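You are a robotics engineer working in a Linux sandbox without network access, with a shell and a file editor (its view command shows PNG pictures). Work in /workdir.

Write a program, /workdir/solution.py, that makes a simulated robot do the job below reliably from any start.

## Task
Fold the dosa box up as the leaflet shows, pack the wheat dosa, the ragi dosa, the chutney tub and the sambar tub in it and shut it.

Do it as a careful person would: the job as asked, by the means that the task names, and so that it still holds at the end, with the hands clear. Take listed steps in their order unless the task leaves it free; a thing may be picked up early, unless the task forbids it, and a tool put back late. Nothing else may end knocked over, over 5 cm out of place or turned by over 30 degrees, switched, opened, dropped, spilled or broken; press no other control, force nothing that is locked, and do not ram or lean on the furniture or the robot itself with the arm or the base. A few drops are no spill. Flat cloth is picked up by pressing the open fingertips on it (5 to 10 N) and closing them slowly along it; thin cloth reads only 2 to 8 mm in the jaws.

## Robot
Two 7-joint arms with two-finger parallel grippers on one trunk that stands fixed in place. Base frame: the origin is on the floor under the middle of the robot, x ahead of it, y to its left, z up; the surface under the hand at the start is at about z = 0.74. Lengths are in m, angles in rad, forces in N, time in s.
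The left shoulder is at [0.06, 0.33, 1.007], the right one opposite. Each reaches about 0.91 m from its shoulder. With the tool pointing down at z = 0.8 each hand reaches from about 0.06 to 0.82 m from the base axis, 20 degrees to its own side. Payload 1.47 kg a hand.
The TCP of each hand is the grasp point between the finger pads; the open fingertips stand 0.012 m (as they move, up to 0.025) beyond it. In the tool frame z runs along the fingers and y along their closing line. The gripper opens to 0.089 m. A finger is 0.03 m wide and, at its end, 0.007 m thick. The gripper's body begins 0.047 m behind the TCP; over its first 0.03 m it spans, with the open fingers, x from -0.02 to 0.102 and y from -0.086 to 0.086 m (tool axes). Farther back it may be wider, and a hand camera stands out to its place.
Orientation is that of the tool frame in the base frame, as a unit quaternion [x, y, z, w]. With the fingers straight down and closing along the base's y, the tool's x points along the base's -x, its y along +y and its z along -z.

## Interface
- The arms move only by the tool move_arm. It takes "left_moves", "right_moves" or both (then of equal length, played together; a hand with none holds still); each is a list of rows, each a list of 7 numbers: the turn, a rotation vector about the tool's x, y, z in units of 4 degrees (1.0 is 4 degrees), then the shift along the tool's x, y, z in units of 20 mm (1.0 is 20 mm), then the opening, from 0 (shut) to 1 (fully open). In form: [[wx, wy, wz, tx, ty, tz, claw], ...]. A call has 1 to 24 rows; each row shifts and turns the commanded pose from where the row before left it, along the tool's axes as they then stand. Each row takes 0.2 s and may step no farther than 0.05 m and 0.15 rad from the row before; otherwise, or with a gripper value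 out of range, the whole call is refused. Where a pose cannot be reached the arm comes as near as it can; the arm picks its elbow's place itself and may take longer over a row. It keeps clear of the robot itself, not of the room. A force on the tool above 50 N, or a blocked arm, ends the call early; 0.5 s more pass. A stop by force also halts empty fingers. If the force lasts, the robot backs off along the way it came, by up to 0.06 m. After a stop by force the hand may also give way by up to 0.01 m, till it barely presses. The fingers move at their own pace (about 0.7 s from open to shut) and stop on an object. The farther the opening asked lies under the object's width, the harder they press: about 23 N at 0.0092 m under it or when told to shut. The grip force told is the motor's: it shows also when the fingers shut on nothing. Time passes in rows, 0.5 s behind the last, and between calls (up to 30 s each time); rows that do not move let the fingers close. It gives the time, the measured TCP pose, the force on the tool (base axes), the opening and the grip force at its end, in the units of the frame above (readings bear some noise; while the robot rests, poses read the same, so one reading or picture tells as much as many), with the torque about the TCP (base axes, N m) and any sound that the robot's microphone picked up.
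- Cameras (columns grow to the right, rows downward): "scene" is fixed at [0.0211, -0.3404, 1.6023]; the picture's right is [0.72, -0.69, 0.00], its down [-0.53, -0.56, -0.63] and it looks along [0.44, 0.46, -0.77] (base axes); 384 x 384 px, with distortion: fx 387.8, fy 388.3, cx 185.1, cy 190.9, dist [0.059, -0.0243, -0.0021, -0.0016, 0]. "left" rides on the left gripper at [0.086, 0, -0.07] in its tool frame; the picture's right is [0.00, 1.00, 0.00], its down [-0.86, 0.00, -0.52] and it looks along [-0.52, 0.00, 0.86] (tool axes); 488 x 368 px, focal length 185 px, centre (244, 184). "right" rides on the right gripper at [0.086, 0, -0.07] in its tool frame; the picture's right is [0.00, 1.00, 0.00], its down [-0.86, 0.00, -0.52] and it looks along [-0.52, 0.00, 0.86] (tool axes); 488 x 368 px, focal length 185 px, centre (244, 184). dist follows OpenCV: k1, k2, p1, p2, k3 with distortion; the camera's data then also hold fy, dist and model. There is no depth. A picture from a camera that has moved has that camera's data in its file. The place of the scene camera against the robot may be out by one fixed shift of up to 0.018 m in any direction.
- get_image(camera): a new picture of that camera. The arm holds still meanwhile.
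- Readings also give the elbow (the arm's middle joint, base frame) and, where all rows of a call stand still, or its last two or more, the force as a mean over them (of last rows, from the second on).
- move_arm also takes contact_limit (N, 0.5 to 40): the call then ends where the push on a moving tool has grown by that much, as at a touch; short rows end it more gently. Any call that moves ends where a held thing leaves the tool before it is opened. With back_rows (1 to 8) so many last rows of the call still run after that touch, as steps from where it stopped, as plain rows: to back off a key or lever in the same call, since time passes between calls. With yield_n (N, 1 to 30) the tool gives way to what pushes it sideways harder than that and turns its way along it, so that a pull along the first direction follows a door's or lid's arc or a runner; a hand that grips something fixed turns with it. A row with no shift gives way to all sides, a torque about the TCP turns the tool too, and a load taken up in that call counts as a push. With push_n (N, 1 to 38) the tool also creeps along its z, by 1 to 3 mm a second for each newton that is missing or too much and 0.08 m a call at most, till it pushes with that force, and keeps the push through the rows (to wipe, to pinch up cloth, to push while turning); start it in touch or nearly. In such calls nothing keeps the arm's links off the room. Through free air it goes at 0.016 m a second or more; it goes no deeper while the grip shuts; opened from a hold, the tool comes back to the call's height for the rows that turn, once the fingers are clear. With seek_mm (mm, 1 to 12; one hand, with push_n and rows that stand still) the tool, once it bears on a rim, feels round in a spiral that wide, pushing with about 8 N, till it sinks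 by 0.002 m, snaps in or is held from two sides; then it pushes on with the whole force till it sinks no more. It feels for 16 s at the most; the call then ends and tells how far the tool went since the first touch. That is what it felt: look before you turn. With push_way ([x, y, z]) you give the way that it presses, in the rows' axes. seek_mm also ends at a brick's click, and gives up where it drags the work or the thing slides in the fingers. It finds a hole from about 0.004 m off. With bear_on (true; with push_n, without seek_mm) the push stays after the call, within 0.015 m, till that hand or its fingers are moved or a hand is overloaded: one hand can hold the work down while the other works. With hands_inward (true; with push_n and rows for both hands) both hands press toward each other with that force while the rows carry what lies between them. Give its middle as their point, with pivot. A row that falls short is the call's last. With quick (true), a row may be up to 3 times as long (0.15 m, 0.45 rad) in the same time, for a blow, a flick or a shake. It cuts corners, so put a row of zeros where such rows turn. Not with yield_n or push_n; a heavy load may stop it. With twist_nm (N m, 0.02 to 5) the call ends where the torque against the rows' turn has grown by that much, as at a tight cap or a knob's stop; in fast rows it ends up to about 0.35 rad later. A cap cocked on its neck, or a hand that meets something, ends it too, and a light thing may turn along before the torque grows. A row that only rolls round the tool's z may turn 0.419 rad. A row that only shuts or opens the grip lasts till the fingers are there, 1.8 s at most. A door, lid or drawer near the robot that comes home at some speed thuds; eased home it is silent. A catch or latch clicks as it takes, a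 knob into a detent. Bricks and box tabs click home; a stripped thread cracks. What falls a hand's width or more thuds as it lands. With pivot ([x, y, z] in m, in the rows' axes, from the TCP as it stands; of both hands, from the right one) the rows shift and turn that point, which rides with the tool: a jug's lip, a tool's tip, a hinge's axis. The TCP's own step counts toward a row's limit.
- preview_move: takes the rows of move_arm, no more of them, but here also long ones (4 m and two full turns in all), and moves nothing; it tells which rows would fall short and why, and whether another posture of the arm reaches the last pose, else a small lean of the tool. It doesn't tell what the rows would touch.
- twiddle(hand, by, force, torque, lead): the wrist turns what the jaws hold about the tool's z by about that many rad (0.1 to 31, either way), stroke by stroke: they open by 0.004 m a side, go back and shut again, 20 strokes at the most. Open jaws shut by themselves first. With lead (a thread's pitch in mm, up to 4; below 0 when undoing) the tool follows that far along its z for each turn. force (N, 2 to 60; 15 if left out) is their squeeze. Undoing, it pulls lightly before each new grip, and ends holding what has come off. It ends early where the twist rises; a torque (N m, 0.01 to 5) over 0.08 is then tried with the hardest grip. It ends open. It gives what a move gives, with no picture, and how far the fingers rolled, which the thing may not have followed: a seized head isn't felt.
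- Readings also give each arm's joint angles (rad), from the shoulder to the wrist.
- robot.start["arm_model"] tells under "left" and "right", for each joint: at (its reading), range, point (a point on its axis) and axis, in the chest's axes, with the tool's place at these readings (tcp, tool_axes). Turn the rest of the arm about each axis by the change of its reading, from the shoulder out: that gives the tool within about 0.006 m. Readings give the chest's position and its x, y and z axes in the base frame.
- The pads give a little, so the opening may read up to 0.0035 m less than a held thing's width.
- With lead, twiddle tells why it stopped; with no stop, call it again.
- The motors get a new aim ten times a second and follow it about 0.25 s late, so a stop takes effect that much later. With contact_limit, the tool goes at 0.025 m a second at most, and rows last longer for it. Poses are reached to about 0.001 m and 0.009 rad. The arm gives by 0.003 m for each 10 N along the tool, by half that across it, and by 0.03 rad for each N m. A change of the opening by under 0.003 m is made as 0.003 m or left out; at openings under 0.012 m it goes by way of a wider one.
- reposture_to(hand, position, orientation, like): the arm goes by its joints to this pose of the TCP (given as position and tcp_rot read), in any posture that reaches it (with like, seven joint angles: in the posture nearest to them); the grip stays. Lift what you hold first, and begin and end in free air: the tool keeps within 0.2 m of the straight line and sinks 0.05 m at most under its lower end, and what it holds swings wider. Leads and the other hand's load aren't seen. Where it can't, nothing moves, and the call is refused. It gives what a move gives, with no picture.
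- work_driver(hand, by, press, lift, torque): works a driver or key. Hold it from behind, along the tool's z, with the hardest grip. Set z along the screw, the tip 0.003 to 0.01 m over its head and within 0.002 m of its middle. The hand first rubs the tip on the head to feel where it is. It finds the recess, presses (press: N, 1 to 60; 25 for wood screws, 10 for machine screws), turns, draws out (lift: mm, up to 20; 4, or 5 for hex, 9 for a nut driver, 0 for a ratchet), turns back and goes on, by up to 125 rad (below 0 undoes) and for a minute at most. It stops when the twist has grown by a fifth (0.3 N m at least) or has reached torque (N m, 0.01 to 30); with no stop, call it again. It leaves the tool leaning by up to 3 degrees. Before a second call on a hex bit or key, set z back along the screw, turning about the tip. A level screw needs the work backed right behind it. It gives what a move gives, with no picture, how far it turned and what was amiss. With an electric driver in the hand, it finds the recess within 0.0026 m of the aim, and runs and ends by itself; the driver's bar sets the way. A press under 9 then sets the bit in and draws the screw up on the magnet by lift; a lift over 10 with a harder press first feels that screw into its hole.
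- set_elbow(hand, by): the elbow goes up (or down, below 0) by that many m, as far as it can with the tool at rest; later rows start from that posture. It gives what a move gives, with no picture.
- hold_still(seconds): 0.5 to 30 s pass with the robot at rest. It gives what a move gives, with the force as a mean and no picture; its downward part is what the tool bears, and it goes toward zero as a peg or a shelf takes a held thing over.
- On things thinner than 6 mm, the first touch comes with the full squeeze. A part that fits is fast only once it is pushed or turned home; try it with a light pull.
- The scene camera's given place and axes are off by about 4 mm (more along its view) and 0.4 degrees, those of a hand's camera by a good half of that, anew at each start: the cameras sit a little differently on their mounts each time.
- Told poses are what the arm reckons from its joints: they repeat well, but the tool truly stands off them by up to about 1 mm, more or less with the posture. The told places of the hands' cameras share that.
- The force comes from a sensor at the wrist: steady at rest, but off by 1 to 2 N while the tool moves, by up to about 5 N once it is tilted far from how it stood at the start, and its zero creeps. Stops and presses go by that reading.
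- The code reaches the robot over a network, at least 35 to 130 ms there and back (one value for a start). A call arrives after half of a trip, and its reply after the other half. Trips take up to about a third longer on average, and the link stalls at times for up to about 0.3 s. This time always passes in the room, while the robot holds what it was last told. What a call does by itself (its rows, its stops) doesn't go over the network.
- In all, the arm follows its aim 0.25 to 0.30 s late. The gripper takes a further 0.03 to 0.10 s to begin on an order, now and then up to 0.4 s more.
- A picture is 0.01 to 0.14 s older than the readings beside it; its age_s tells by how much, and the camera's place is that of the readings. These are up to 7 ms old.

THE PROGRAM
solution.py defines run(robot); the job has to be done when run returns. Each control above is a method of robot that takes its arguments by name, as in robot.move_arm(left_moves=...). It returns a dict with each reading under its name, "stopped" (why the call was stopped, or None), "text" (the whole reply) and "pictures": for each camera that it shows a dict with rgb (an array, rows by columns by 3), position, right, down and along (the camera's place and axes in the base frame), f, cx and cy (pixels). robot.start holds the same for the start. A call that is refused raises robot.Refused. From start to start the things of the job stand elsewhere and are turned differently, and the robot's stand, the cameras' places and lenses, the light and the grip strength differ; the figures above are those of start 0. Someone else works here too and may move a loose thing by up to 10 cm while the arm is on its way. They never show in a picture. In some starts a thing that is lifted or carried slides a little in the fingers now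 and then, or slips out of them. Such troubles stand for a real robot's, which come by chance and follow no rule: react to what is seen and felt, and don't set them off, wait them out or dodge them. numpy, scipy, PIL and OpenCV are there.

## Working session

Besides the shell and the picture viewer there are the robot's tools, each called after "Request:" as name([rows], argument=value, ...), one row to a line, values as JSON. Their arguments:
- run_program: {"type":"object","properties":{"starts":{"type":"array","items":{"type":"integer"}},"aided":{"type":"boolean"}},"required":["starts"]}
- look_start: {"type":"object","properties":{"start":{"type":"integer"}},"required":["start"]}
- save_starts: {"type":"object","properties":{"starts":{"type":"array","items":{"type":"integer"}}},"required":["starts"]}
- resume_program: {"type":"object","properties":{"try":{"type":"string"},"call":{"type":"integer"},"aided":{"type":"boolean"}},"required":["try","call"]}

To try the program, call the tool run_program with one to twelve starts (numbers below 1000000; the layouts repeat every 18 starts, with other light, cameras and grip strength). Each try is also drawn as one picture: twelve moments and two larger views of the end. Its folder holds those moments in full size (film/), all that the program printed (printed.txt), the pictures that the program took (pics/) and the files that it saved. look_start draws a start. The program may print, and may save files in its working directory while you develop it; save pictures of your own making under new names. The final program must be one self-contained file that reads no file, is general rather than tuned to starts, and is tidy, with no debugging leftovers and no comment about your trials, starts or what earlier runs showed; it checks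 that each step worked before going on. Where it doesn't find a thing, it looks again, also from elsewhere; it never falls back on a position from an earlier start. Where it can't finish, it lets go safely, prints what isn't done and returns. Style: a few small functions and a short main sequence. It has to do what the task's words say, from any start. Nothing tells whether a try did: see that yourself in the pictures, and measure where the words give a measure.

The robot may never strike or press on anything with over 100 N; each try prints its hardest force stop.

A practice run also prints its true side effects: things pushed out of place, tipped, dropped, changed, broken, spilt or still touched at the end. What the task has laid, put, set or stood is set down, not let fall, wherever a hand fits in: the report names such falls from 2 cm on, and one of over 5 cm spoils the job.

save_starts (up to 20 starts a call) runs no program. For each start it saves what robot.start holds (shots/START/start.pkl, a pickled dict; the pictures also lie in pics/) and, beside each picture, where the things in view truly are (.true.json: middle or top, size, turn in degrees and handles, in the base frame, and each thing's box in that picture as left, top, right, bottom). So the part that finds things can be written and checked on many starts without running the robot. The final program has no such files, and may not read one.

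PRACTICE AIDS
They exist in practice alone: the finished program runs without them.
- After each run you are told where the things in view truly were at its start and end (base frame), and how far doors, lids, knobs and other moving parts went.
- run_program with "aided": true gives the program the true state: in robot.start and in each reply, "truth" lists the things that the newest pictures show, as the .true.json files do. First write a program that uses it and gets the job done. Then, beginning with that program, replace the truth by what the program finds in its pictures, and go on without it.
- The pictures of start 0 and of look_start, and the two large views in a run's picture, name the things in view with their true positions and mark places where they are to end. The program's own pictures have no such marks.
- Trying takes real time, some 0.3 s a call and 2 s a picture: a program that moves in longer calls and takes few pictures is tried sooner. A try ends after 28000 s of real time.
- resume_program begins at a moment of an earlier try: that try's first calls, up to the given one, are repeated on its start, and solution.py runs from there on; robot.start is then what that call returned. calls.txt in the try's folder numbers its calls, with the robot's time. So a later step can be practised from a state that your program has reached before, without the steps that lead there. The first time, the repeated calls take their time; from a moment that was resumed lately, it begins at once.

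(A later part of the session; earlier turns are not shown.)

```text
truly, at the start (base frame, m): dosa box middle [0.547, 0.225, 0.741], turned -103.0 degrees; wheat dosa middle [0.571, -0.08, 0.765], turned 157.0 degrees; dosa box inside top [0.549, 0.225, 0.743], turned -103.0 degrees; ragi dosa middle [0.54, -0.143, 0.765], turned 152.0 degrees; chutney tub middle [0.54, -0.247, 0.767], turned 154.0 degrees; sambar tub middle [0.459, -0.208, 0.767], turned 154.0 degrees; dosa box right front ear middle [0.409, 0.129, 0.741], turned to -0.0 degrees (shut 90.0, open 0.0); dosa box front wall middle [0.439, 0.251, 0.741], turned to -0.0 degrees (shut 90.0, open 0.0); dosa box wall top middle [0.412, 0.257, 0.741], turned to -0.0 degrees (shut 90.0, open 0.0); dosa box inner wall middle [0.386, 0.263, 0.741], turned to -0.0 degrees (shut 90.0, open 0.0); dosa box right side middle [0.518, 0.103, 0.741], turned to 0.0 degrees (shut 90.0, open 0.0); parts board middle [0.53, -0.165, 0.745], turned 154.0 degrees; dosa box left front ear middle [0.466, 0.373, 0.741], turned to -0.0 degrees (shut 90.0, open 0.0); dosa box right back ear middle [0.626, 0.078, 0.741], turned to 0.0 degrees (shut 90.0, open 0.0); dosa box left side middle [0.576, 0.348, 0.741], turned to 0.0 degrees (shut 90.0, open 0.0); dosa box back wall middle [0.655, 0.2, 0.741], turned to -0.0 degrees (shut 90.0, open 0.0)
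truly, at the end (base frame, m): dosa box inside top [0.37, 0.182, 0.743], turned -69.0 degrees; dosa box wall top middle [0.29, 0.151, 0.789], turned to 93.6 degrees (shut 90.0, open 0.0); dosa box lid middle [0.374, 0.184, 0.786], turned to 94.1 degrees (shut 90.0, open 0.0); dosa box back wall middle [0.45, 0.213, 0.766], turned to 88.1 degrees (shut 90.0, open 0.0); dosa box front wall middle [0.287, 0.15, 0.766], turned to 89.4 degrees (shut 90.0, open 0.0); dosa box inner wall middle [0.294, 0.152, 0.766], turned to 85.5 degrees (shut 90.0, open 0.0); dosa box lid flap middle [0.298, 0.154, 0.763], turned to 85.6 degrees (shut 90.0, open 0.0); dosa box right front ear middle [0.317, 0.084, 0.766], turned to 89.6 degrees (shut 90.0, open 0.0); dosa box left lid wing middle [0.337, 0.273, 0.768], turned to 88.9 degrees (shut 90.0, open 0.0); dosa box right lid wing middle [0.408, 0.092, 0.768], turned to 87.8 degrees (shut 90.0, open 0.0); dosa box left side middle [0.331, 0.276, 0.766], turned to 89.9 degrees (shut 90.0, open 0.0); dosa box right side middle [0.405, 0.087, 0.766], turned to 89.8 degrees (shut 90.0, open 0.0); parts board middle [0.53, -0.165, 0.745], turned 154.0 degrees
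truly, parts that move: dosa box right front ear turns from 90 (shut) to 0 (open) degrees: -0 at the start, -34 to 143.5 on the way, 89.6 at the end; dosa box front wall turns from 90 (shut) to 0 (open) degrees: -0 at the start, -0 to 90.6 on the way, 89.4 at the end; dosa box wall top turns from 90 (shut) to 0 (open) degrees: -0 at the start, -0 to 97.7 on the way, 93.6 at the end; dosa box inner wall turns from 90 (shut) to 0 (open) degrees: -0 at the start, -0 to 107.5 on the way, 85.5 at the end; dosa box right side turns from 90 (shut) to 0 (open) degrees: 0 at the start, 0 to 148.1 on the way, 89.8 at the end; dosa box left front ear turns from 90 (shut) to 0 (open) degrees: -0 at the start, -31.4 to 149.5 on the way, 89.6 at the end; dosa box right back ear turns from 90 (shut) to 0 (open) degrees: 0 at the start, -34 to 145 on the way, 89.5 at the end; dosa box left side turns from 90 (shut) to 0 (open) degrees: 0 at the start, 0 to 147.5 on the way, 89.9 at the end
Trying again: the right hand was held up: stopped in row 1 (right hand): the held thing le
== finished (#457 t807) mounts [array([ 0.2,  4.4,  1.6,  4.4, -0.2,  0.2]), array([ 2.1,  4.5, -0.4,  0.3,  3.3, -5.2])]

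start 8: the program ran to its end; ended at 827 s after 455 calls; force stops 0; side effects: none; picture: runs/053_start8/film.png
truly, at the start (base frame, m): dosa box middle [0.388, 0.205, 0.741], turned -97.0 degrees; wheat dosa middle [0.36, -0.097, 0.765], turned -105.0 degrees; dosa box inside top [0.389, 0.204, 0.743], turned -97.0 degrees; ragi dosa middle [0.427, -0.118, 0.765], turned -110.0 degrees; chutney tub middle [0.53, -0.104, 0.767], turned -108.0 degrees; sambar tub middle [0.502, -0.19, 0.767], turned -108.0 degrees; dosa box back wall middle [0.498, 0.191, 0.741], turned to -0.0 degrees (shut 90.0, open 0.0); dosa box right side middle [0.372, 0.08, 0.741], turned to 0.0 degrees (shut 90.0, open 0.0); dosa box left side middle [0.403, 0.329, 0.741], turned to 0.0 degrees (shut 90.0, open 0.0); dosa box front wall middle [0.278, 0.218, 0.741], turned to -0.0 degrees (shut 90.0, open 0.0); dosa box right back ear middle [0.481, 0.066, 0.741], turned to 0.0 degrees (shut 90.0, open 0.0); dosa box left back ear middle [0.513, 0.315, 0.741], turned to 0.0 degrees (shut 90.0, open 0.0); dosa box wall top middle [0.251, 0.222, 0.741], turned to -0.0 degrees (shut 90.0, open 0.0); dosa box lid middle [0.602, 0.178, 0.741], turned to 0.0 degrees (shut 90.0, open 0.0); dosa box right front ear middle [0.261, 0.094, 0.741], turned to -0.0 degrees (shut 90.0, open 0.0); dosa box left front ear middle [0.292, 0.343, 0.741], turned to -0.0 degrees (shut 90.0, open 0.0)
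truly, at the end (base frame, m): dosa box inside top [0.345, 0.182, 0.743], turned -70.0 degrees; dosa box wall top middle [0.265, 0.153, 0.79], turned to 90.4 degrees (shut 90.0, open 0.0); dosa box lid middle [0.349, 0.183, 0.787], turned to 92.6 degrees (shut 90.0, open 0.0); dosa box back wall middle [0.425, 0.21, 0.766], turned to 89.1 degrees (shut 90.0, open 0.0); dosa box front wall middle [0.262, 0.152, 0.766], turned to 89.4 degrees (shut 90.0, open 0.0); dosa box inner wall middle [0.268, 0.154, 0.766], turned to 88.7 degrees (shut 90.0, open 0.0); dosa box lid flap middle [0.272, 0.156, 0.765], turned to 87.5 degrees (shut 90.0, open 0.0); dosa box left front ear middle [0.241, 0.221, 0.766], turned to 89.6 degrees (shut 90.0, open 0.0); dosa box left lid wing middle [0.314, 0.274, 0.768], turned to 87.9 degrees (shut 90.0, open 0.0); dosa box left side middle [0.309, 0.277, 0.766], turned to 89.4 degrees (shut 90.0, open 0.0); dosa box right side middle [0.378, 0.086, 0.766], turned to 90.2 degrees (shut 90.0, open 0.0); parts board middle [0.449, -0.126, 0.745], turned -108.0 degrees
truly, parts that move: dosa box back wall turns from 90 (shut) to 0 (open) degrees: -0 at the start, -0.1 to 90.5 on the way, 89.1 at the end; dosa box right side turns from 90 (shut) to 0 (open) degrees: 0 at the start, 0 to 147.6 on the way, 90.2 at the end; dosa box left side turns from 90 (shut) to 0 (open) degrees: 0 at the start, 0 to 147 on the way, 89.4 at the end; dosa box front wall turns from 90 (shut) to 0 (open) degrees: -0 at the start, -0 to 90.6 on the way, 89.4 at the end; dosa box right back ear turns from 90 (shut) to 0 (open) degrees: 0 at the start, -31.5 to 149.3 on the way, 89.5 at the end; dosa box left back ear turns from 90 (shut) to 0 (open) degrees: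 0 at the start, -29.4 to 143.6 on the way, 89.5 at the end; dosa box wall top turns from 90 (shut) to 0 (open) degrees: -0 at the start, -0 to 97.7 on the way, 90.4 at the end; dosa box lid turns from 90 (shut) to 0 (open) degrees: 0 at the start, -1.1 to 92.6 on the way, 92.6 at the end
   !! track the box is not where it was
Trying again: the box is not where it was
== finished (#455 t827) mounts [array([ 2.8,  1.8,  3.2,  0.7,  5.6, -1.7]), array([-0.2, -0.6, -4.5,  1.3, -1.8, -9.5])]

start 9: the program ran to its end; ended at 764 s after 442 calls; force stops 0; side effects: none; picture: runs/053_start9/film.png
truly, at the start (base frame, m): dosa box middle [0.432, 0.204, 0.741], turned -92.0 degrees; wheat dosa middle [0.488, -0.228, 0.765], turned 17.0 degrees; dosa box inside top [0.434, 0.203, 0.743], turned -92.0 degrees; ragi dosa middle [0.472, -0.16, 0.765], turned 12.0 degrees; chutney tub middle [0.406, -0.08, 0.767], turned 14.0 degrees; sambar tub middle [0.493, -0.058, 0.767], turned 14.0 degrees; dosa box back wall middle [0.543, 0.2, 0.741], turned to -0.0 degrees (shut 90.0, open 0.0); parts board middle [0.466, -0.137, 0.745], turned 14.0 degrees; dosa box left back ear middle [0.546, 0.325, 0.741], turned to 0.0 degrees (shut 90.0, open 0.0); dosa box left side middle [0.436, 0.329, 0.741], turned to 0.0 degrees (shut 90.0, open 0.0); dosa box right back ear middle [0.538, 0.074, 0.741], turned to 0.0 degrees (shut 90.0, open 0.0); dosa box right side middle [0.428, 0.078, 0.741], turned to 0.0 degrees (shut 90.0, open 0.0); dosa box lid middle [0.648, 0.196, 0.741], turned to 0.0 degrees (shut 90.0, open 0.0); dosa box front wall middle [0.321, 0.207, 0.741], turned to -0.0 degrees (shut 90.0, open 0.0); dosa box left lid wing middle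 [0.655, 0.312, 0.741], turned to 0.0 degrees (shut 90.0, open 0.0); dosa box right lid wing middle [0.647, 0.081, 0.741], turned to 0.0 degrees (shut 90.0, open 0.0)
truly, at the end (base frame, m): dosa box inside top [0.353, 0.159, 0.743], turned -73.0 degrees; dosa box wall top middle [0.272, 0.134, 0.79], turned to 89.9 degrees (shut 90.0, open 0.0); dosa box lid middle [0.357, 0.16, 0.787], turned to 92.1 degrees (shut 90.0, open 0.0); dosa box back wall middle [0.435, 0.183, 0.766], turned to 89.8 degrees (shut 90.0, open 0.0); dosa box front wall middle [0.269, 0.133, 0.766], turned to 89.4 degrees (shut 90.0, open 0.0); dosa box inner wall middle [0.275, 0.135, 0.766], turned to 89.3 degrees (shut 90.0, open 0.0); dosa box lid flap middle [0.279, 0.136, 0.764], turned to 88.0 degrees (shut 90.0, open 0.0); dosa box left front ear middle [0.251, 0.204, 0.766], turned to 89.6 degrees (shut 90.0, open 0.0); dosa box left lid wing middle [0.326, 0.252, 0.768], turned to 88.4 degrees (shut 90.0, open 0.0); dosa box left side middle [0.323, 0.255, 0.766], turned to 90.0 degrees (shut 90.0, open 0.0); dosa box right side middle [0.381, 0.061, 0.766], turned to 89.7 degrees (shut 90.0, open 0.0); parts board middle [0.455, -0.139, 0.745], turned 18.0 degrees
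truly, parts that move: dosa box back wall turns from 90 (shut) to 0 (open) degrees: -0 at the start, -0 to 90.5 on the way, 89.8 at the end; dosa box left back ear turns from 90 (shut) to 0 (open) degrees: 0 at the start, -30.6 to 146 on the way, 89.6 at the end; dosa box left side turns from 90 (shut) to 0 (open) degrees: 0 at the start, 0 to 147.4 on the way, 90 at the end; dosa box right back ear turns from 90 (shut) to 0 (open) degrees: 0 at the start, -33 to 145.9 on the way, 89.6 at the end; dosa box right side turns from 90 (shut) to 0 (open) degrees: 0 at the start, 0 to 147.9 on the way, 89.7 at the end; dosa box lid turns from 90 (shut) to 0 (open) degrees: 0 at the start, -1.1 to 92.1 on the way, 92.1 at the end; dosa box front wall turns from 90 (shut) to 0 (open) degrees: -0 at the start, -0 to 90.6 on the way, 89.4 at the end; dosa box left lid wing turns from 90 (shut) to 0 (open) degrees: 0 at the start, 0 to 151.8 on the way, 88.4 at the end
== finished (#442 t764) mounts [array([1.8, 2.2, 2.6, 1.3, 3.3, 0. ]), array([ 2.1, -0.2,  2.2, -5.4, -3. , -1.2])]

start 10: the program ran to its end; ended at 661 s after 316 calls; force stops 0; side effects: none; picture: runs/053_start10/film.png
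truly, at the start (base frame, m): dosa box middle [0.432, 0.107, 0.741], turned -102.0 degrees; wheat dosa middle [0.508, -0.382, 0.765], turned 12.0 degrees; dosa box inside top [0.433, 0.106, 0.743], turned -102.0 degrees; ragi dosa middle [0.497, -0.312, 0.765], turned 7.0 degrees; chutney tub middle [0.438, -0.227, 0.767], turned 9.0 degrees; sambar tub middle [0.527, -0.213, 0.767], turned 9.0 degrees; parts board middle [0.493, -0.289, 0.745], turned 9.0 degrees; dosa box right side middle [0.406, -0.016, 0.741], turned to 0.0 degrees (shut 90.0, open 0.0); dosa box right front ear middle [0.296, 0.006, 0.741], turned to -0.0 degrees (shut 90.0, open 0.0); dosa box front wall middle [0.323, 0.129, 0.741], turned to -0.0 degrees (shut 90.0, open 0.0); dosa box wall top middle [0.296, 0.134, 0.741], turned to -0.0 degrees (shut 90.0, open 0.0); dosa box inner wall middle [0.27, 0.14, 0.741], turned to -0.0 degrees (shut 90.0, open 0.0); dosa box right back ear middle [0.514, -0.038, 0.741], turned to 0.0 degrees (shut 90.0, open 0.0); dosa box back wall middle [0.54, 0.084, 0.741], turned to -0.0 degrees (shut 90.0, open 0.0); dosa box left side middle [0.457, 0.23, 0.741], turned to 0.0 degrees (shut 90.0, open 0.0); dosa box left front ear middle [0.347, 0.252, 0.741], turned to -0.0 degrees (shut 90.0, open 0.0)
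truly, at the end (base frame, m): dosa box middle [0.382, 0.26, 0.786], turned -158.0 degrees; wheat dosa middle [0.508, -0.382, 0.765], turned 12.0 degrees; dosa box inside top [0.383, 0.258, 0.787], turned -158.0 degrees; ragi dosa middle [0.496, -0.313, 0.765], turned 7.0 degrees; chutney tub middle [0.437, -0.227, 0.767], turned 9.0 degrees; sambar tub middle [0.526, -0.213, 0.767], turned 9.0 degrees; dosa box lid flap middle [0.497, -0.022, 0.742], turned to 0.1 degrees (shut 90.0, open 0.0); dosa box front wall middle [0.359, 0.317, 0.852], turned to 89.4 degrees (shut 90.0, open 0.0); dosa box wall top middle [0.365, 0.303, 0.871], turned to 88.5 degrees (shut 90.0, open 0.0); dosa box inner wall middle [0.361, 0.311, 0.849], turned to 90.6 degrees (shut 90.0, open 0.0); dosa box lid middle [0.459, 0.071, 0.742], turned to -0.4 degrees (shut 90.0, open 0.0); dosa box right lid wing middle [0.37, 0.031, 0.76], turned to 87.9 degrees (shut 90.0, open 0.0); dosa box left lid wing middle [0.55, 0.105, 0.76], turned to 89.7 degrees (shut 90.0, open 0.0); dosa box back wall middle [0.419, 0.169, 0.742], turned to 31.6 degrees (shut 90.0, open 0.0); dosa box right back ear middle [0.345, 0.151, 0.763], turned to 83.6 degrees (shut 90.0, open 0.0); dosa box left back ear middle [0.484, 0.208, 0.763], turned to 84.5 degrees (shut 90.0, open 0.0)
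truly, parts that move: dosa box right side turns from 90 (shut) to 0 (open) degrees: 0 at the start, 0 to 147.5 on the way, 89.1 at the end; dosa box right front ear turns from 90 (shut) to 0 (open) degrees: -0 at the start, -31.3 to 144.8 on the way, 89.6 at the end; dosa box front wall turns from 90 (shut) to 0 (open) degrees: -0 at the start, -0 to 90.6 on the way, 89.4 at the end; dosa box wall top turns from 90 (shut) to 0 (open) degrees: -0 at the start, -0 to 97.4 on the way, 88.5 at the end; dosa box inner wall turns from 90 (shut) to 0 (open) degrees: -0 at the start, -0 to 101.3 on the way, 90.6 at the end; dosa box right back ear turns from 90 (shut) to 0 (open) degrees: 0 at the start, -31.3 to 144.1 on the way, 83.6 at the end; dosa box back wall turns from 90 (shut) to 0 (open) degrees: -0 at the start, -0.3 to 84.7 on the way, 31.6 at the end; dosa box left side turns from 90 (shut) to 0 (open) degrees: 0 at the start, 0 to 148.4 on the way, 89.7 at the end
   !! track the box is not where it was
Trying again: the box is not where it was
   !! track the box is not where it was
Trying again: the box is not where it was
   !! track the box is not where it was
STOPPED: the card does not stay as it is folded

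start 11: the program ran to its end; ended at 826 s after 453 calls; force stops 0; side effects: none; picture: runs/053_start11/film.png
truly, at the start (base frame, m): dosa box middle [0.494, 0.176, 0.741], turned -88.0 degrees; wheat dosa middle [0.429, -0.22, 0.765], turned -13.0 degrees; dosa box inside top [0.495, 0.176, 0.743], turned -88.0 degrees; ragi dosa middle [0.448, -0.153, 0.765], turned -18.0 degrees; chutney tub middle [0.431, -0.05, 0.767], turned -16.0 degrees; sambar tub middle [0.518, -0.075, 0.767], turned -16.0 degrees; parts board middle [0.455, -0.13, 0.745], turned -16.0 degrees; dosa box front wall middle [0.383, 0.172, 0.741], turned to -0.0 degrees (shut 90.0, open 0.0); dosa box wall top middle [0.356, 0.171, 0.741], turned to -0.0 degrees (shut 90.0, open 0.0); dosa box inner wall middle [0.329, 0.171, 0.741], turned to -0.0 degrees (shut 90.0, open 0.0); dosa box right front ear middle [0.385, 0.047, 0.741], turned to -0.0 degrees (shut 90.0, open 0.0); dosa box right side middle [0.498, 0.05, 0.741], turned to 0.0 degrees (shut 90.0, open 0.0); dosa box left front ear middle [0.377, 0.298, 0.741], turned to -0.0 degrees (shut 90.0, open 0.0); dosa box left side middle [0.49, 0.301, 0.741], turned to 0.0 degrees (shut 90.0, open 0.0); dosa box back wall middle [0.604, 0.179, 0.741], turned to -0.0 degrees (shut 90.0, open 0.0); dosa box right back ear middle [0.608, 0.054, 0.741], turned to 0.0 degrees (shut 90.0, open 0.0)
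truly, at the end (base frame, m): dosa box inside top [0.367, 0.166, 0.743], turned -71.0 degrees; dosa box wall top middle [0.287, 0.138, 0.789], turned to 91.5 degrees (shut 90.0, open 0.0); dosa box lid middle [0.37, 0.167, 0.787], turned to 91.4 degrees (shut 90.0, open 0.0); dosa box back wall middle [0.447, 0.193, 0.766], turned to 90.3 degrees (shut 90.0, open 0.0); dosa box front wall middle [0.284, 0.137, 0.766], turned to 89.4 degrees (shut 90.0, open 0.0); dosa box inner wall middle [0.29, 0.139, 0.766], turned to 87.7 degrees (shut 90.0, open 0.0); dosa box lid flap middle [0.293, 0.14, 0.765], turned to 88.9 degrees (shut 90.0, open 0.0); dosa box right front ear middle [0.31, 0.069, 0.766], turned to 89.6 degrees (shut 90.0, open 0.0); dosa box right lid wing middle [0.399, 0.073, 0.768], turned to 87.8 degrees (shut 90.0, open 0.0); dosa box left side middle [0.333, 0.261, 0.766], turned to 90.0 degrees (shut 90.0, open 0.0); dosa box right side middle [0.399, 0.069, 0.766], turned to 89.3 degrees (shut 90.0, open 0.0); parts board middle [0.455, -0.13, 0.745], turned -16.0 degrees
truly, parts that move: dosa box front wall turns from 90 (shut) to 0 (open) degrees: -0 at the start, -0 to 90.6 on the way, 89.4 at the end; dosa box wall top turns from 90 (shut) to 0 (open) degrees: -0 at the start, -0 to 97.4 on the way, 91.5 at the end; dosa box inner wall turns from 90 (shut) to 0 (open) degrees: -0 at the start, -0 to 109.6 on the way, 87.7 at the end; dosa box right front ear turns from 90 (shut) to 0 (open) degrees: -0 at the start, -36.1 to 143.7 on the way, 89.6 at the end; dosa box right side turns from 90 (shut) to 0 (open) degrees: 0 at the start, 0 to 148.6 on the way, 89.3 at the end; dosa box left front ear turns from 90 (shut) to 0 (open) degrees: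 -0 at the start, -32.8 to 150 on the way, 89.6 at the end; dosa box left side turns from 90 (shut) to 0 (open) degrees: 0 at the start, 0 to 147.9 on the way, 90 at the end; dosa box back wall turns from 90 (shut) to 0 (open) degrees: -0 at the start, -0 to 90.5 on the way, 90.3 at the end
   !! track the box is not where it was
Trying again: the box is not where it was
== finished (#453 t825) mounts [array([ 1.8, -0.1, -2.5,  3.4, -3.9,  2.9]), array([ 0.5,  2.6,  2.6,  0.6, -1.9,  6.4])]

start 12: the program ran to its end; ended at 546 s after 268 calls; force stops 0; side effects: none; picture: runs/053_start12/film.png
truly, at the start (base frame, m): dosa box middle [0.474, 0.199, 0.741], turned -93.0 degrees; wheat dosa middle [0.427, -0.056, 0.765], turned -155.0 degrees; dosa box inside top [0.475, 0.199, 0.743], turned -93.0 degrees; ragi dosa middle [0.452, -0.121, 0.765], turned -160.0 degrees; chutney tub middle [0.529, -0.191, 0.767], turned -158.0 degrees; sambar tub middle [0.445, -0.225, 0.767], turned -158.0 degrees; parts board middle [0.461, -0.143, 0.745], turned -158.0 degrees; dosa box front wall middle [0.363, 0.204, 0.741], turned to -0.0 degrees (shut 90.0, open 0.0); dosa box wall top middle [0.336, 0.205, 0.741], turned to -0.0 degrees (shut 90.0, open 0.0); dosa box right side middle [0.468, 0.074, 0.741], turned to 0.0 degrees (shut 90.0, open 0.0); dosa box back wall middle [0.584, 0.194, 0.741], turned to -0.0 degrees (shut 90.0, open 0.0); dosa box left side middle [0.479, 0.325, 0.741], turned to 0.0 degrees (shut 90.0, open 0.0); dosa box inner wall middle [0.309, 0.207, 0.741], turned to -0.0 degrees (shut 90.0, open 0.0); dosa box right front ear middle [0.356, 0.079, 0.741], turned to -0.0 degrees (shut 90.0, open 0.0); dosa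 box left front ear middle [0.367, 0.33, 0.741], turned to -0.0 degrees (shut 90.0, open 0.0); dosa box right back ear middle [0.578, 0.069, 0.741], turned to 0.0 degrees (shut 90.0, open 0.0)
truly, at the end (base frame, m): dosa box middle [0.462, 0.332, 0.741], turned -152.0 degrees; wheat dosa middle [0.424, -0.056, 0.765], turned -155.0 degrees; dosa box inside top [0.463, 0.331, 0.743], turned -152.0 degrees; ragi dosa middle [0.451, -0.121, 0.765], turned -160.0 degrees; chutney tub middle [0.528, -0.191, 0.767], turned -158.0 degrees; sambar tub middle [0.444, -0.225, 0.767], turned -158.0 degrees; dosa box left lid wing middle [0.641, 0.204, 0.818], turned to 88.5 degrees (shut 90.0, open 0.0); dosa box lid flap middle [0.599, 0.074, 0.846], turned to 0.3 degrees (shut 90.0, open 0.0); dosa box lid middle [0.557, 0.153, 0.8], turned to -1.4 degrees (shut 90.0, open 0.0); dosa box left back ear middle [0.57, 0.291, 0.767], turned to 83.0 degrees (shut 90.0, open 0.0); dosa box back wall middle [0.513, 0.237, 0.753], turned to 27.9 degrees (shut 90.0, open 0.0); dosa box left side middle [0.553, 0.38, 0.766], turned to 87.2 degrees (shut 90.0, open 0.0); dosa box right lid wing middle [0.456, 0.097, 0.802], turned to 0.1 degrees (shut 90.0, open 0.0); parts board middle [0.459, -0.143, 0.745], turned -158.0 degrees; dosa box right back ear middle [0.435, 0.222, 0.767], turned to 86.7 degrees (shut 90.0, open 0.0); dosa box left front ear middle [0.488, 0.441, 0.767], turned to 87.6 degrees (shut 90.0, open 0.0)
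truly, parts that move: dosa box front wall turns from 90 (shut) to 0 (open) degrees: -0 at the start, -0 to 90.6 on the way, 89.5 at the end; dosa box wall top turns from 90 (shut) to 0 (open) degrees: -0 at the start, -0 to 97.8 on the way, 52.4 at the end; dosa box right side turns from 90 (shut) to 0 (open) degrees: 0 at the start, 0 to 148.6 on the way, 87.4 at the end; dosa box back wall turns from 90 (shut) to 0 (open) degrees: -0 at the start, -0 to 82.7 on the way, 27.9 at the end; dosa box left side turns from 90 (shut) to 0 (open) degrees: 0 at the start, 0 to 148.5 on the way, 87.2 at the end; dosa box inner wall turns from 90 (shut) to 0 (open) degrees: -0 at the start, -0 to 108.8 on the way, 64.1 at the end; dosa box right front ear turns from 90 (shut) to 0 (open) degrees: -0 at the start, -36.1 to 146.2 on the way, 85.3 at the end; dosa box left front ear turns from 90 (shut) to 0 (open) degrees: -0 at the start, -35.5 to 150.3 on the way, 87.6 at the end
   !! track the box is not where it was
Trying again: the box is not where it was
   !! survey the box is not to be seen
STOPPED: the box is not to be seen

start 14: the program ran to its end; ended at 822 s after 466 calls; force stops 1, the hardest at 50 N; side effects: none; picture: runs/053_start14/film.png
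truly, at the start (base frame, m): dosa box middle [0.436, 0.01, 0.741], turned -85.0 degrees; wheat dosa middle [0.512, -0.367, 0.765], turned 51.0 degrees; dosa box inside top [0.438, 0.01, 0.743], turned -85.0 degrees; ragi dosa middle [0.46, -0.319, 0.765], turned 46.0 degrees; chutney tub middle [0.361, -0.289, 0.767], turned 48.0 degrees; sambar tub middle [0.421, -0.223, 0.767], turned 48.0 degrees; dosa box back wall middle [0.547, 0.019, 0.741], turned to -0.0 degrees (shut 90.0, open 0.0); parts board middle [0.443, -0.303, 0.745], turned 48.0 degrees; dosa box right side middle [0.446, -0.115, 0.741], turned to 0.0 degrees (shut 90.0, open 0.0); dosa box front wall middle [0.326, 0.001, 0.741], turned to -0.0 degrees (shut 90.0, open 0.0); dosa box left side middle [0.426, 0.136, 0.741], turned to 0.0 degrees (shut 90.0, open 0.0); dosa box right back ear middle [0.556, -0.106, 0.741], turned to 0.0 degrees (shut 90.0, open 0.0); dosa box left back ear middle [0.536, 0.144, 0.741], turned to 0.0 degrees (shut 90.0, open 0.0); dosa box wall top middle [0.299, -0.001, 0.741], turned to -0.0 degrees (shut 90.0, open 0.0); dosa box right front ear middle [0.334, -0.124, 0.741], turned to -0.0 degrees (shut 90.0, open 0.0); dosa box inner wall middle [0.272, -0.003, 0.741], turned to -0.0 degrees (shut 90.0, open 0.0)
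truly, at the end (base frame, m): dosa box inside top [0.404, 0.137, 0.743], turned -130.0 degrees; dosa box wall top middle [0.339, 0.192, 0.789], turned to 91.5 degrees (shut 90.0, open 0.0); dosa box lid middle [0.408, 0.134, 0.786], turned to 94.3 degrees (shut 90.0, open 0.0); dosa box back wall middle [0.469, 0.081, 0.766], turned to 88.0 degrees (shut 90.0, open 0.0); dosa box front wall middle [0.337, 0.194, 0.766], turned to 89.4 degrees (shut 90.0, open 0.0); dosa box inner wall middle [0.342, 0.19, 0.766], turned to 87.6 degrees (shut 90.0, open 0.0); dosa box lid flap middle [0.345, 0.187, 0.763], turned to 85.5 degrees (shut 90.0, open 0.0); dosa box left front ear middle [0.386, 0.247, 0.766], turned to 89.6 degrees (shut 90.0, open 0.0); dosa box left lid wing middle [0.469, 0.209, 0.767], turned to 89.5 degrees (shut 90.0, open 0.0); dosa box right side middle [0.337, 0.061, 0.766], turned to 90.0 degrees (shut 90.0, open 0.0); dosa box left side middle [0.468, 0.215, 0.766], turned to 90.0 degrees (shut 90.0, open 0.0); parts board middle [0.443, -0.303, 0.745], turned 48.0 degrees
truly, parts that move: dosa box back wall turns from 90 (shut) to 0 (open) degrees: -0 at the start, -0 to 90.5 on the way, 88 at the end; dosa box right side turns from 90 (shut) to 0 (open) degrees: 0 at the start, 0 to 149.6 on the way, 90 at the end; dosa box front wall turns from 90 (shut) to 0 (open) degrees: -0 at the start, -0 to 90.6 on the way, 89.4 at the end; dosa box left side turns from 90 (shut) to 0 (open) degrees: 0 at the start, 0 to 147.5 on the way, 90 at the end; dosa box right back ear turns from 90 (shut) to 0 (open) degrees: 0 at the start, -40.3 to 146.4 on the way, 89.5 at the end; dosa box left back ear turns from 90 (shut) to 0 (open) degrees: 0 at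 the start, -31.3 to 149 on the way, 89.5 at the end; dosa box wall top turns from 90 (shut) to 0 (open) degrees: -0 at the start, -0 to 97.6 on the way, 91.5 at the end; dosa box right front ear turns from 90 (shut) to 0 (open) degrees: -0 at the start, -40.4 to 145.2 on the way, 89.6 at the end
Trying again: the left hand was held up: stopped in row 1 (right hand): the force on the t
== finished (#466 t822) mounts [array([ 0.4,  1.8, -4.1,  1.1, -0.7,  3.8]), array([ 3.4,  0. ,  3.4,  2.3, -2.3, -1.1])]

start 15: the program ran to its end; ended at 828 s after 450 calls; force stops 0; side effects: none; picture: runs/053_start15/film.png
truly, at the start (base frame, m): dosa box middle [0.492, 0.16, 0.741], turned -100.0 degrees; wheat dosa middle [0.535, -0.178, 0.765], turned 93.0 degrees; dosa box inside top [0.493, 0.16, 0.743], turned -100.0 degrees; ragi dosa middle [0.465, -0.178, 0.765], turned 88.0 degrees; chutney tub middle [0.371, -0.223, 0.767], turned 90.0 degrees; sambar tub middle [0.371, -0.133, 0.767], turned 90.0 degrees; dosa box right side middle [0.471, 0.036, 0.741], turned to 0.0 degrees (shut 90.0, open 0.0); dosa box right front ear middle [0.36, 0.055, 0.741], turned to -0.0 degrees (shut 90.0, open 0.0); dosa box front wall middle [0.382, 0.179, 0.741], turned to -0.0 degrees (shut 90.0, open 0.0); dosa box wall top middle [0.355, 0.183, 0.741], turned to -0.0 degrees (shut 90.0, open 0.0); dosa box right back ear middle [0.58, 0.018, 0.741], turned to 0.0 degrees (shut 90.0, open 0.0); dosa box inner wall middle [0.329, 0.188, 0.741], turned to -0.0 degrees (shut 90.0, open 0.0); dosa box back wall middle [0.601, 0.142, 0.741], turned to -0.0 degrees (shut 90.0, open 0.0); dosa box left side middle [0.513, 0.284, 0.741], turned to 0.0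 degrees (shut 90.0, open 0.0); parts board middle [0.441, -0.178, 0.745], turned 90.0 degrees; dosa box left front ear middle [0.402, 0.303, 0.741], turned to -0.0 degrees (shut 90.0, open 0.0)
truly, at the end (base frame, m): dosa box inside top [0.36, 0.154, 0.743], turned -74.0 degrees; dosa box wall top middle [0.278, 0.131, 0.79], turned to 89.4 degrees (shut 90.0, open 0.0); dosa box lid middle [0.365, 0.156, 0.787], turned to 93.7 degrees (shut 90.0, open 0.0); dosa box back wall middle [0.443, 0.178, 0.766], turned to 87.8 degrees (shut 90.0, open 0.0); dosa box front wall middle [0.275, 0.13, 0.766], turned to 89.4 degrees (shut 90.0, open 0.0); dosa box inner wall middle [0.282, 0.132, 0.766], turned to 89.8 degrees (shut 90.0, open 0.0); dosa box lid flap middle [0.286, 0.133, 0.765], turned to 86.0 degrees (shut 90.0, open 0.0); dosa box right front ear middle [0.298, 0.061, 0.766], turned to 89.6 degrees (shut 90.0, open 0.0); dosa box right lid wing middle [0.39, 0.061, 0.769], turned to 87.8 degrees (shut 90.0, open 0.0); dosa box right side middle [0.387, 0.056, 0.766], turned to 90.0 degrees (shut 90.0, open 0.0); dosa box left side middle [0.33, 0.251, 0.766], turned to 89.9 degrees (shut 90.0, open 0.0); parts board middle [0.423, -0.195, 0.745], turned 98.0 degrees
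truly, parts that move: dosa box right side turns from 90 (shut) to 0 (open) degrees: 0 at the start, 0 to 148.6 on the way, 90 at the end; dosa box right front ear turns from 90 (shut) to 0 (open) degrees: -0 at the start, -36.3 to 145.8 on the way, 89.6 at the end; dosa box front wall turns from 90 (shut) to 0 (open) degrees: -0 at the start, -0 to 90.7 on the way, 89.4 at the end; dosa box wall top turns from 90 (shut) to 0 (open) degrees: -0 at the start, -0 to 97.6 on the way, 89.4 at the end; dosa box right back ear turns from 90 (shut) to 0 (open) degrees: 0 at the start, -36.2 to 147.1 on the way, 89.5 at the end; dosa box inner wall turns from 90 (shut) to 0 (open) degrees: -0 at the start, -0 to 109.6 on the way, 89.8 at the end; dosa box back wall turns from 90 (shut) to 0 (open) degrees: -0 at the start, -0.2 to 90.5 on the way, 87.8 at the end; dosa box left side turns from 90 (shut) to 0 (open) degrees: 0 at the start, 0 to 147.7 on the way, 89.9 at the end
== finished (#450 t828) mounts [array([ 1.5, -0.6,  2.2,  2.4,  1.6,  0. ]), array([ 3.7,  2.4, -2.4,  1.7,  2.3, -1.1])]

start 16: the program ran to its end; ended at 884 s after 505 calls; force stops 0; side effects: none; picture: runs/053_start16/film.png
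truly, at the start (base frame, m): dosa box middle [0.444, 0.145, 0.741], turned -106.0 degrees; wheat dosa middle [0.355, -0.196, 0.765], turned -114.0 degrees; dosa box inside top [0.445, 0.144, 0.743], turned -106.0 degrees; ragi dosa middle [0.417, -0.228, 0.765], turned -119.0 degrees; chutney tub middle [0.521, -0.231, 0.767], turned -117.0 degrees; sambar tub middle [0.479, -0.311, 0.767], turned -117.0 degrees; dosa box right side middle [0.409, 0.024, 0.741], turned to 0.0 degrees (shut 90.0, open 0.0); parts board middle [0.438, -0.239, 0.745], turned -117.0 degrees; dosa box right front ear middle [0.301, 0.055, 0.741], turned to -0.0 degrees (shut 90.0, open 0.0); dosa box right back ear middle [0.515, -0.006, 0.741], turned to 0.0 degrees (shut 90.0, open 0.0); dosa box front wall middle [0.337, 0.175, 0.741], turned to -0.0 degrees (shut 90.0, open 0.0); dosa box wall top middle [0.311, 0.183, 0.741], turned to -0.0 degrees (shut 90.0, open 0.0); dosa box back wall middle [0.55, 0.114, 0.741], turned to -0.0 degrees (shut 90.0, open 0.0); dosa box inner wall middle [0.285, 0.19, 0.741], turned to -0.0 degrees (shut 90.0, open 0.0); dosa box right lid wing middle [0.623, -0.027, 0.741], turned to 0.0 degrees (shut 90.0, open 0.0); dosa box left side middle [0.478, 0.266, 0.741], turned to 0.0 degrees (shut 90.0, open 0.0)
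truly, at the end (base frame, m): dosa box middle [0.438, 0.181, 0.741], turned -135.0 degrees; wheat dosa middle [0.468, 0.236, 0.787], turned 131.0 degrees; dosa box inside top [0.439, 0.18, 0.743], turned -135.0 degrees; ragi dosa middle [0.433, 0.197, 0.785], turned -45.0 degrees; chutney tub middle [0.533, -0.22, 0.767], turned -117.0 degrees; sambar tub middle [0.48, -0.311, 0.767], turned -117.0 degrees; dosa box inner wall middle [0.373, 0.246, 0.79], turned to 64.4 degrees (shut 90.0, open 0.0); dosa box wall top middle [0.356, 0.262, 0.782], turned to 53.2 degrees (shut 90.0, open 0.0); dosa box right front ear middle [0.326, 0.189, 0.767], turned to 85.1 degrees (shut 90.0, open 0.0); dosa box front wall middle [0.366, 0.252, 0.76], turned to 50.9 degrees (shut 90.0, open 0.0); dosa box right side middle [0.366, 0.108, 0.766], turned to 87.3 degrees (shut 90.0, open 0.0); dosa box left front ear middle [0.429, 0.293, 0.767], turned to 85.2 degrees (shut 90.0, open 0.0); dosa box right lid wing middle [0.506, -0.024, 0.824], turned to 88.1 degrees (shut 90.0, open 0.0); parts board middle [0.438, -0.239, 0.745], turned -117.0 degrees; dosa box left side middle [0.51, 0.254, 0.766], turned to 87.5 degrees (shut 90.0, open 0.0); dosa box right back ear middle [0.446, 0.066, 0.767], turned to 83.6 degrees (shut 90.0, open 0.0)
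truly, parts that move: dosa box right side turns from 90 (shut) to 0 (open) degrees: 0 at the start, 0 to 148.2 on the way, 87.3 at the end; dosa box right front ear turns from 90 (shut) to 0 (open) degrees: -0 at the start, -34.4 to 143.2 on the way, 85.1 at the end; dosa box right back ear turns from 90 (shut) to 0 (open) degrees: 0 at the start, -34.3 to 147 on the way, 83.6 at the end; dosa box front wall turns from 90 (shut) to 0 (open) degrees: -0 at the start, -0 to 90.6 on the way, 50.9 at the end; dosa box wall top turns from 90 (shut) to 0 (open) degrees: -0 at the start, -0 to 97.6 on the way, 53.2 at the end; dosa box back wall turns from 90 (shut) to 0 (open) degrees: -0 at the start, -0 to 86.6 on the way, 30.7 at the end; dosa box inner wall turns from 90 (shut) to 0 (open) degrees: -0 at the start, -0 to 109.1 on the way, 64.4 at the end; dosa box right lid wing turns from 90 (shut) to 0 (open) degrees: 0 at the start, 0 to 151 on the way, 88.1 at the end
Trying again: the box has strayed
Trying again: the box has strayed
Trying again: the box has strayed
Trying again: the box has strayed
Trying again: the hand cannot get at the food
STOPPED: the chutney tub does not get into the box
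```

```bash
cd /workdir; grep -v "^      #" runs/053_start12/log.txt | tail -32 | cut -c1-220; echo; grep -v "^      #" runs/053_start16/log.txt | sed -n '/> Roll/,/> Tip/p' | cut -c1-220
```

```text
 > Ears left: left -45 aid ((0.04, -0.045), 270)  (#86)
  #90 t187 track[12] (0.507 0.205 -26.3) err [-1.9  1.   0. ] ls 89/87 lfe -15/-16 lbe -16/-16 rs 87/87 rfe -17/-17 rbe -17/-17
  #106 t224 track[13] (0.504 0.201 -26.3) err [-1.2  0.3 -0.3] ls 88/87 lfe 89/88 lbe 85/84 rs 87/87 rfe -17/-17 rbe -17/-17
  #109 t232 track[14] (0.504 0.200 -26.2) err [-0.4 -0.7 -0.3] ls 89/87 lfe 89/88 lbe 84/84 rs 87/87 rfe -17/-17 rbe -17/-17
 > Ears right: right -45 aid ((0.04, 0.045), 90)  (#109)
  #114 t238 track[15] (0.505 0.200 -26.3) err [-0.1 -0.6 -0.3] ls 89/87 lfe 89/88 lbe 84/84 rs 87/87 rfe -17/-17 rbe -17/-17
  #130 t275 track[16] (0.505 0.200 -26.2) err [ 0.7  0.5 -0.2] ls 88/87 lfe 90/88 lbe 85/84 rs 88/87 rfe 86/85 rbe 89/88
  #134 t283 track[17] (0.503 0.200 -26.2) err [-1.1 -1.  -0.2] ls 88/87 lfe 88/88 lbe 85/84 rs 88/87 rfe 85/85 rbe 89/88
 > Crease front wall: left (True, 0) aid ((0.04, -0.04), 315)  (#134)
  #140 t290 track[18] (0.503 0.200 -26.2) err [-1.  -0.9 -0.2] ls 89/87 lfe 88/88 lbe 85/84 rs 88/87 rfe 85/85 rbe 89/88
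  #155 t317 track[19] (0.501 0.197 -26.1) err [-0.6 -0.9 -0.1] fw 47/46 ls 89/87 lfe 88/88 lbe 84/84 rs 87/86 rfe 84/85 rbe 88/88
  #159 t324 track[20] (0.502 0.197 -26.2) err [ 0.5 -0.6 -0.2] fw 47/46 ls 88/87 lfe 88/88 lbe 84/84 rs 89/86 rfe 85/85 rbe 89/88
 > Roll : left 90 aid ((0.035, -0.035), 315)  (#159)
  #164 t331 track[21] (0.502 0.197 -26.2) err [ 1.1 -1.  -0.2] fw 47/46 ls 88/87 lfe 87/88 lbe 84/84 rs 88/86 rfe 85/85 rbe 89/88
  #188 t372 track[22] (0.499 0.194 -25.9) err [ 0.6 -0.6  0.1] fw 90/90 wt 90/70 iw 90/107 ls 90/88 lfe 90/90 lbe 84/84 rs 90/88 rfe 90/90 rbe 89/88
== 2 fold the back wall, the wings and the flap (#188 t372)
  #193 t387 survey[23] (0.498 0.194 -26.1) err [-0.4 -0.8 -0.1] fw 90/90 wt 90/70 iw 90/107 ls 90/88 lfe 90/90 lbe 83/84 rs 90/88 rfe 90/90 rbe 89/88
  #197 t402 track[24] (0.498 0.196 -26.3) err [-0.8  0.4 -0.3] fw 90/90 wt 90/70 iw 90/107 ls 90/88 lfe 90/90 lbe 84/84 rs 90/88 rfe 90/90 rbe 87/88
 > Slide [  0.4608   0.3369 -62.1268]: left (1, 0) aid None  (#197)
  #203 t410 track[25] (0.461 0.337 -61.7) err [-0.6  0.1  0.3] fw 90/90 wt 90/70 iw 90/107 ls 90/90 lfe 90/90 lbe 84/84 rs 90/88 rfe 90/90 rbe 88/87
  #205 t412 track[26] (0.461 0.337 -61.6) err [-0.8  0.3  0.4] fw 90/90 wt 90/70 iw 90/107 ls 90/90 lfe 90/90 lbe 84/84 rs 90/88 rfe 90/90 rbe 88/87
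 > Tip : left (1, 0) aid None  (#205)
  #216 t430 track[27] (0.462 0.333 -62.2)  TIP 31 fw 90/90 wt 90/70 iw 90/106 bw 31/31 ls 90/89 lfe 90/90 lbe 83/83 rs 90/88 rfe 90/90 rbe 87/87
  #222 t441 track[28] (0.464 0.332 -62.2) err [ 0.3  1.6 -0.3] TIP 31/31 fw 90 wt 90/70 iw 90 bw 31/31 ls 90/89 lfe 90 lbe 83/83 rs 90/88 rfe 90 rbe 87/87
 > Crease left wing: left (False, 0) aid ((0.2275, -0.045), 315)  (#222)
  #226 t446 track[29] (0.464 0.332 -62.2) err [ 0.1  1.4 -0.3] TIP 31/31 fw 90 wt 90 iw 90 bw 31/31 ls 90/89 lfe 90 lbe 82/83 rs 90/88 rfe 90 rbe 87/87
   !! track the box is not where it was
  #247 t485 track[30] (0.464 0.332 -62.2) err [ 0.7  1.8 -0.2] TIP 31 fw 90 wt 90 iw 90 bw 31/28 ls 90/87 lfe 90 lbe 82/83 lw 87/88 rs 90/87 rfe 90 rbe 87/87
Trying again: the box is not where it was
   !! survey the box is not to be seen
  #268 t546 survey[31] (0.464 0.332 -62.2) err [ 0.7  1.8 -0.2] TIP 31 fw 90 wt 90/52 iw 90/64 bw 31/28 ls 90/87 lfe 90/88 lbe 82/83 lw 87/88 rs 90/87 rfe 90/85 rbe 87/87
STOPPED: the box is not to be seen

 > Roll : left -90 aid ((0.035, -0.035), 315)  (#157)
  #162 t331 track[21] (0.496 0.142 -29.7) err [ 0.2 -0.3  0.3] fw 47/46 ls 86/85 lfe 83/83 lbe 89/87 rs 85/84 rfe 82/82 rbe 85/84
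  #186 t370 track[22] (0.493 0.140 -29.5) err [-1.2 -1.   0.5] fw 90/90 wt 90/70 iw 90/107 ls 90/88 lfe 90/90 lbe 87/87 rs 90/88 rfe 90/90 rbe 85/84
== 2 fold the back wall, the wings and the flap (#186 t370)
  #190 t380 survey[23] (0.494 0.140 -29.5) err [-1.1 -0.8  0.5] fw 90/90 wt 90/70 iw 90/107 ls 90/88 lfe 90/90 lbe 87/87 rs 90/88 rfe 90/90 rbe 85/84
  #194 t395 track[24] (0.495 0.140 -29.9) err [0.1 0.5 0.1] fw 90/90 wt 90/70 iw 90/107 ls 90/88 lfe 90/90 lbe 88/87 rs 90 rfe 90/90 rbe 83/84
 > Slide [  0.4411   0.2223 -68.5442]: left (1, 0) aid None  (#194)
  #200 t403 track[25] (0.441 0.222 -68.4) err [ 0.3 -0.4 -0.4] fw 90/90 wt 90/70 iw 90/107 ls 90/90 lfe 90/90 lbe 87/87 rs 90 rfe 90/90 rbe 84/84
  #202 t405 track[26] (0.440 0.222 -68.5) err [-0.6 -0.6 -0.5] fw 90/90 wt 90/70 iw 90/107 ls 90/90 lfe 90/90 lbe 87/87 rs 90/88 rfe 90/90 rbe 83
 > Tip : left (1, 0) aid None  (#202)
```

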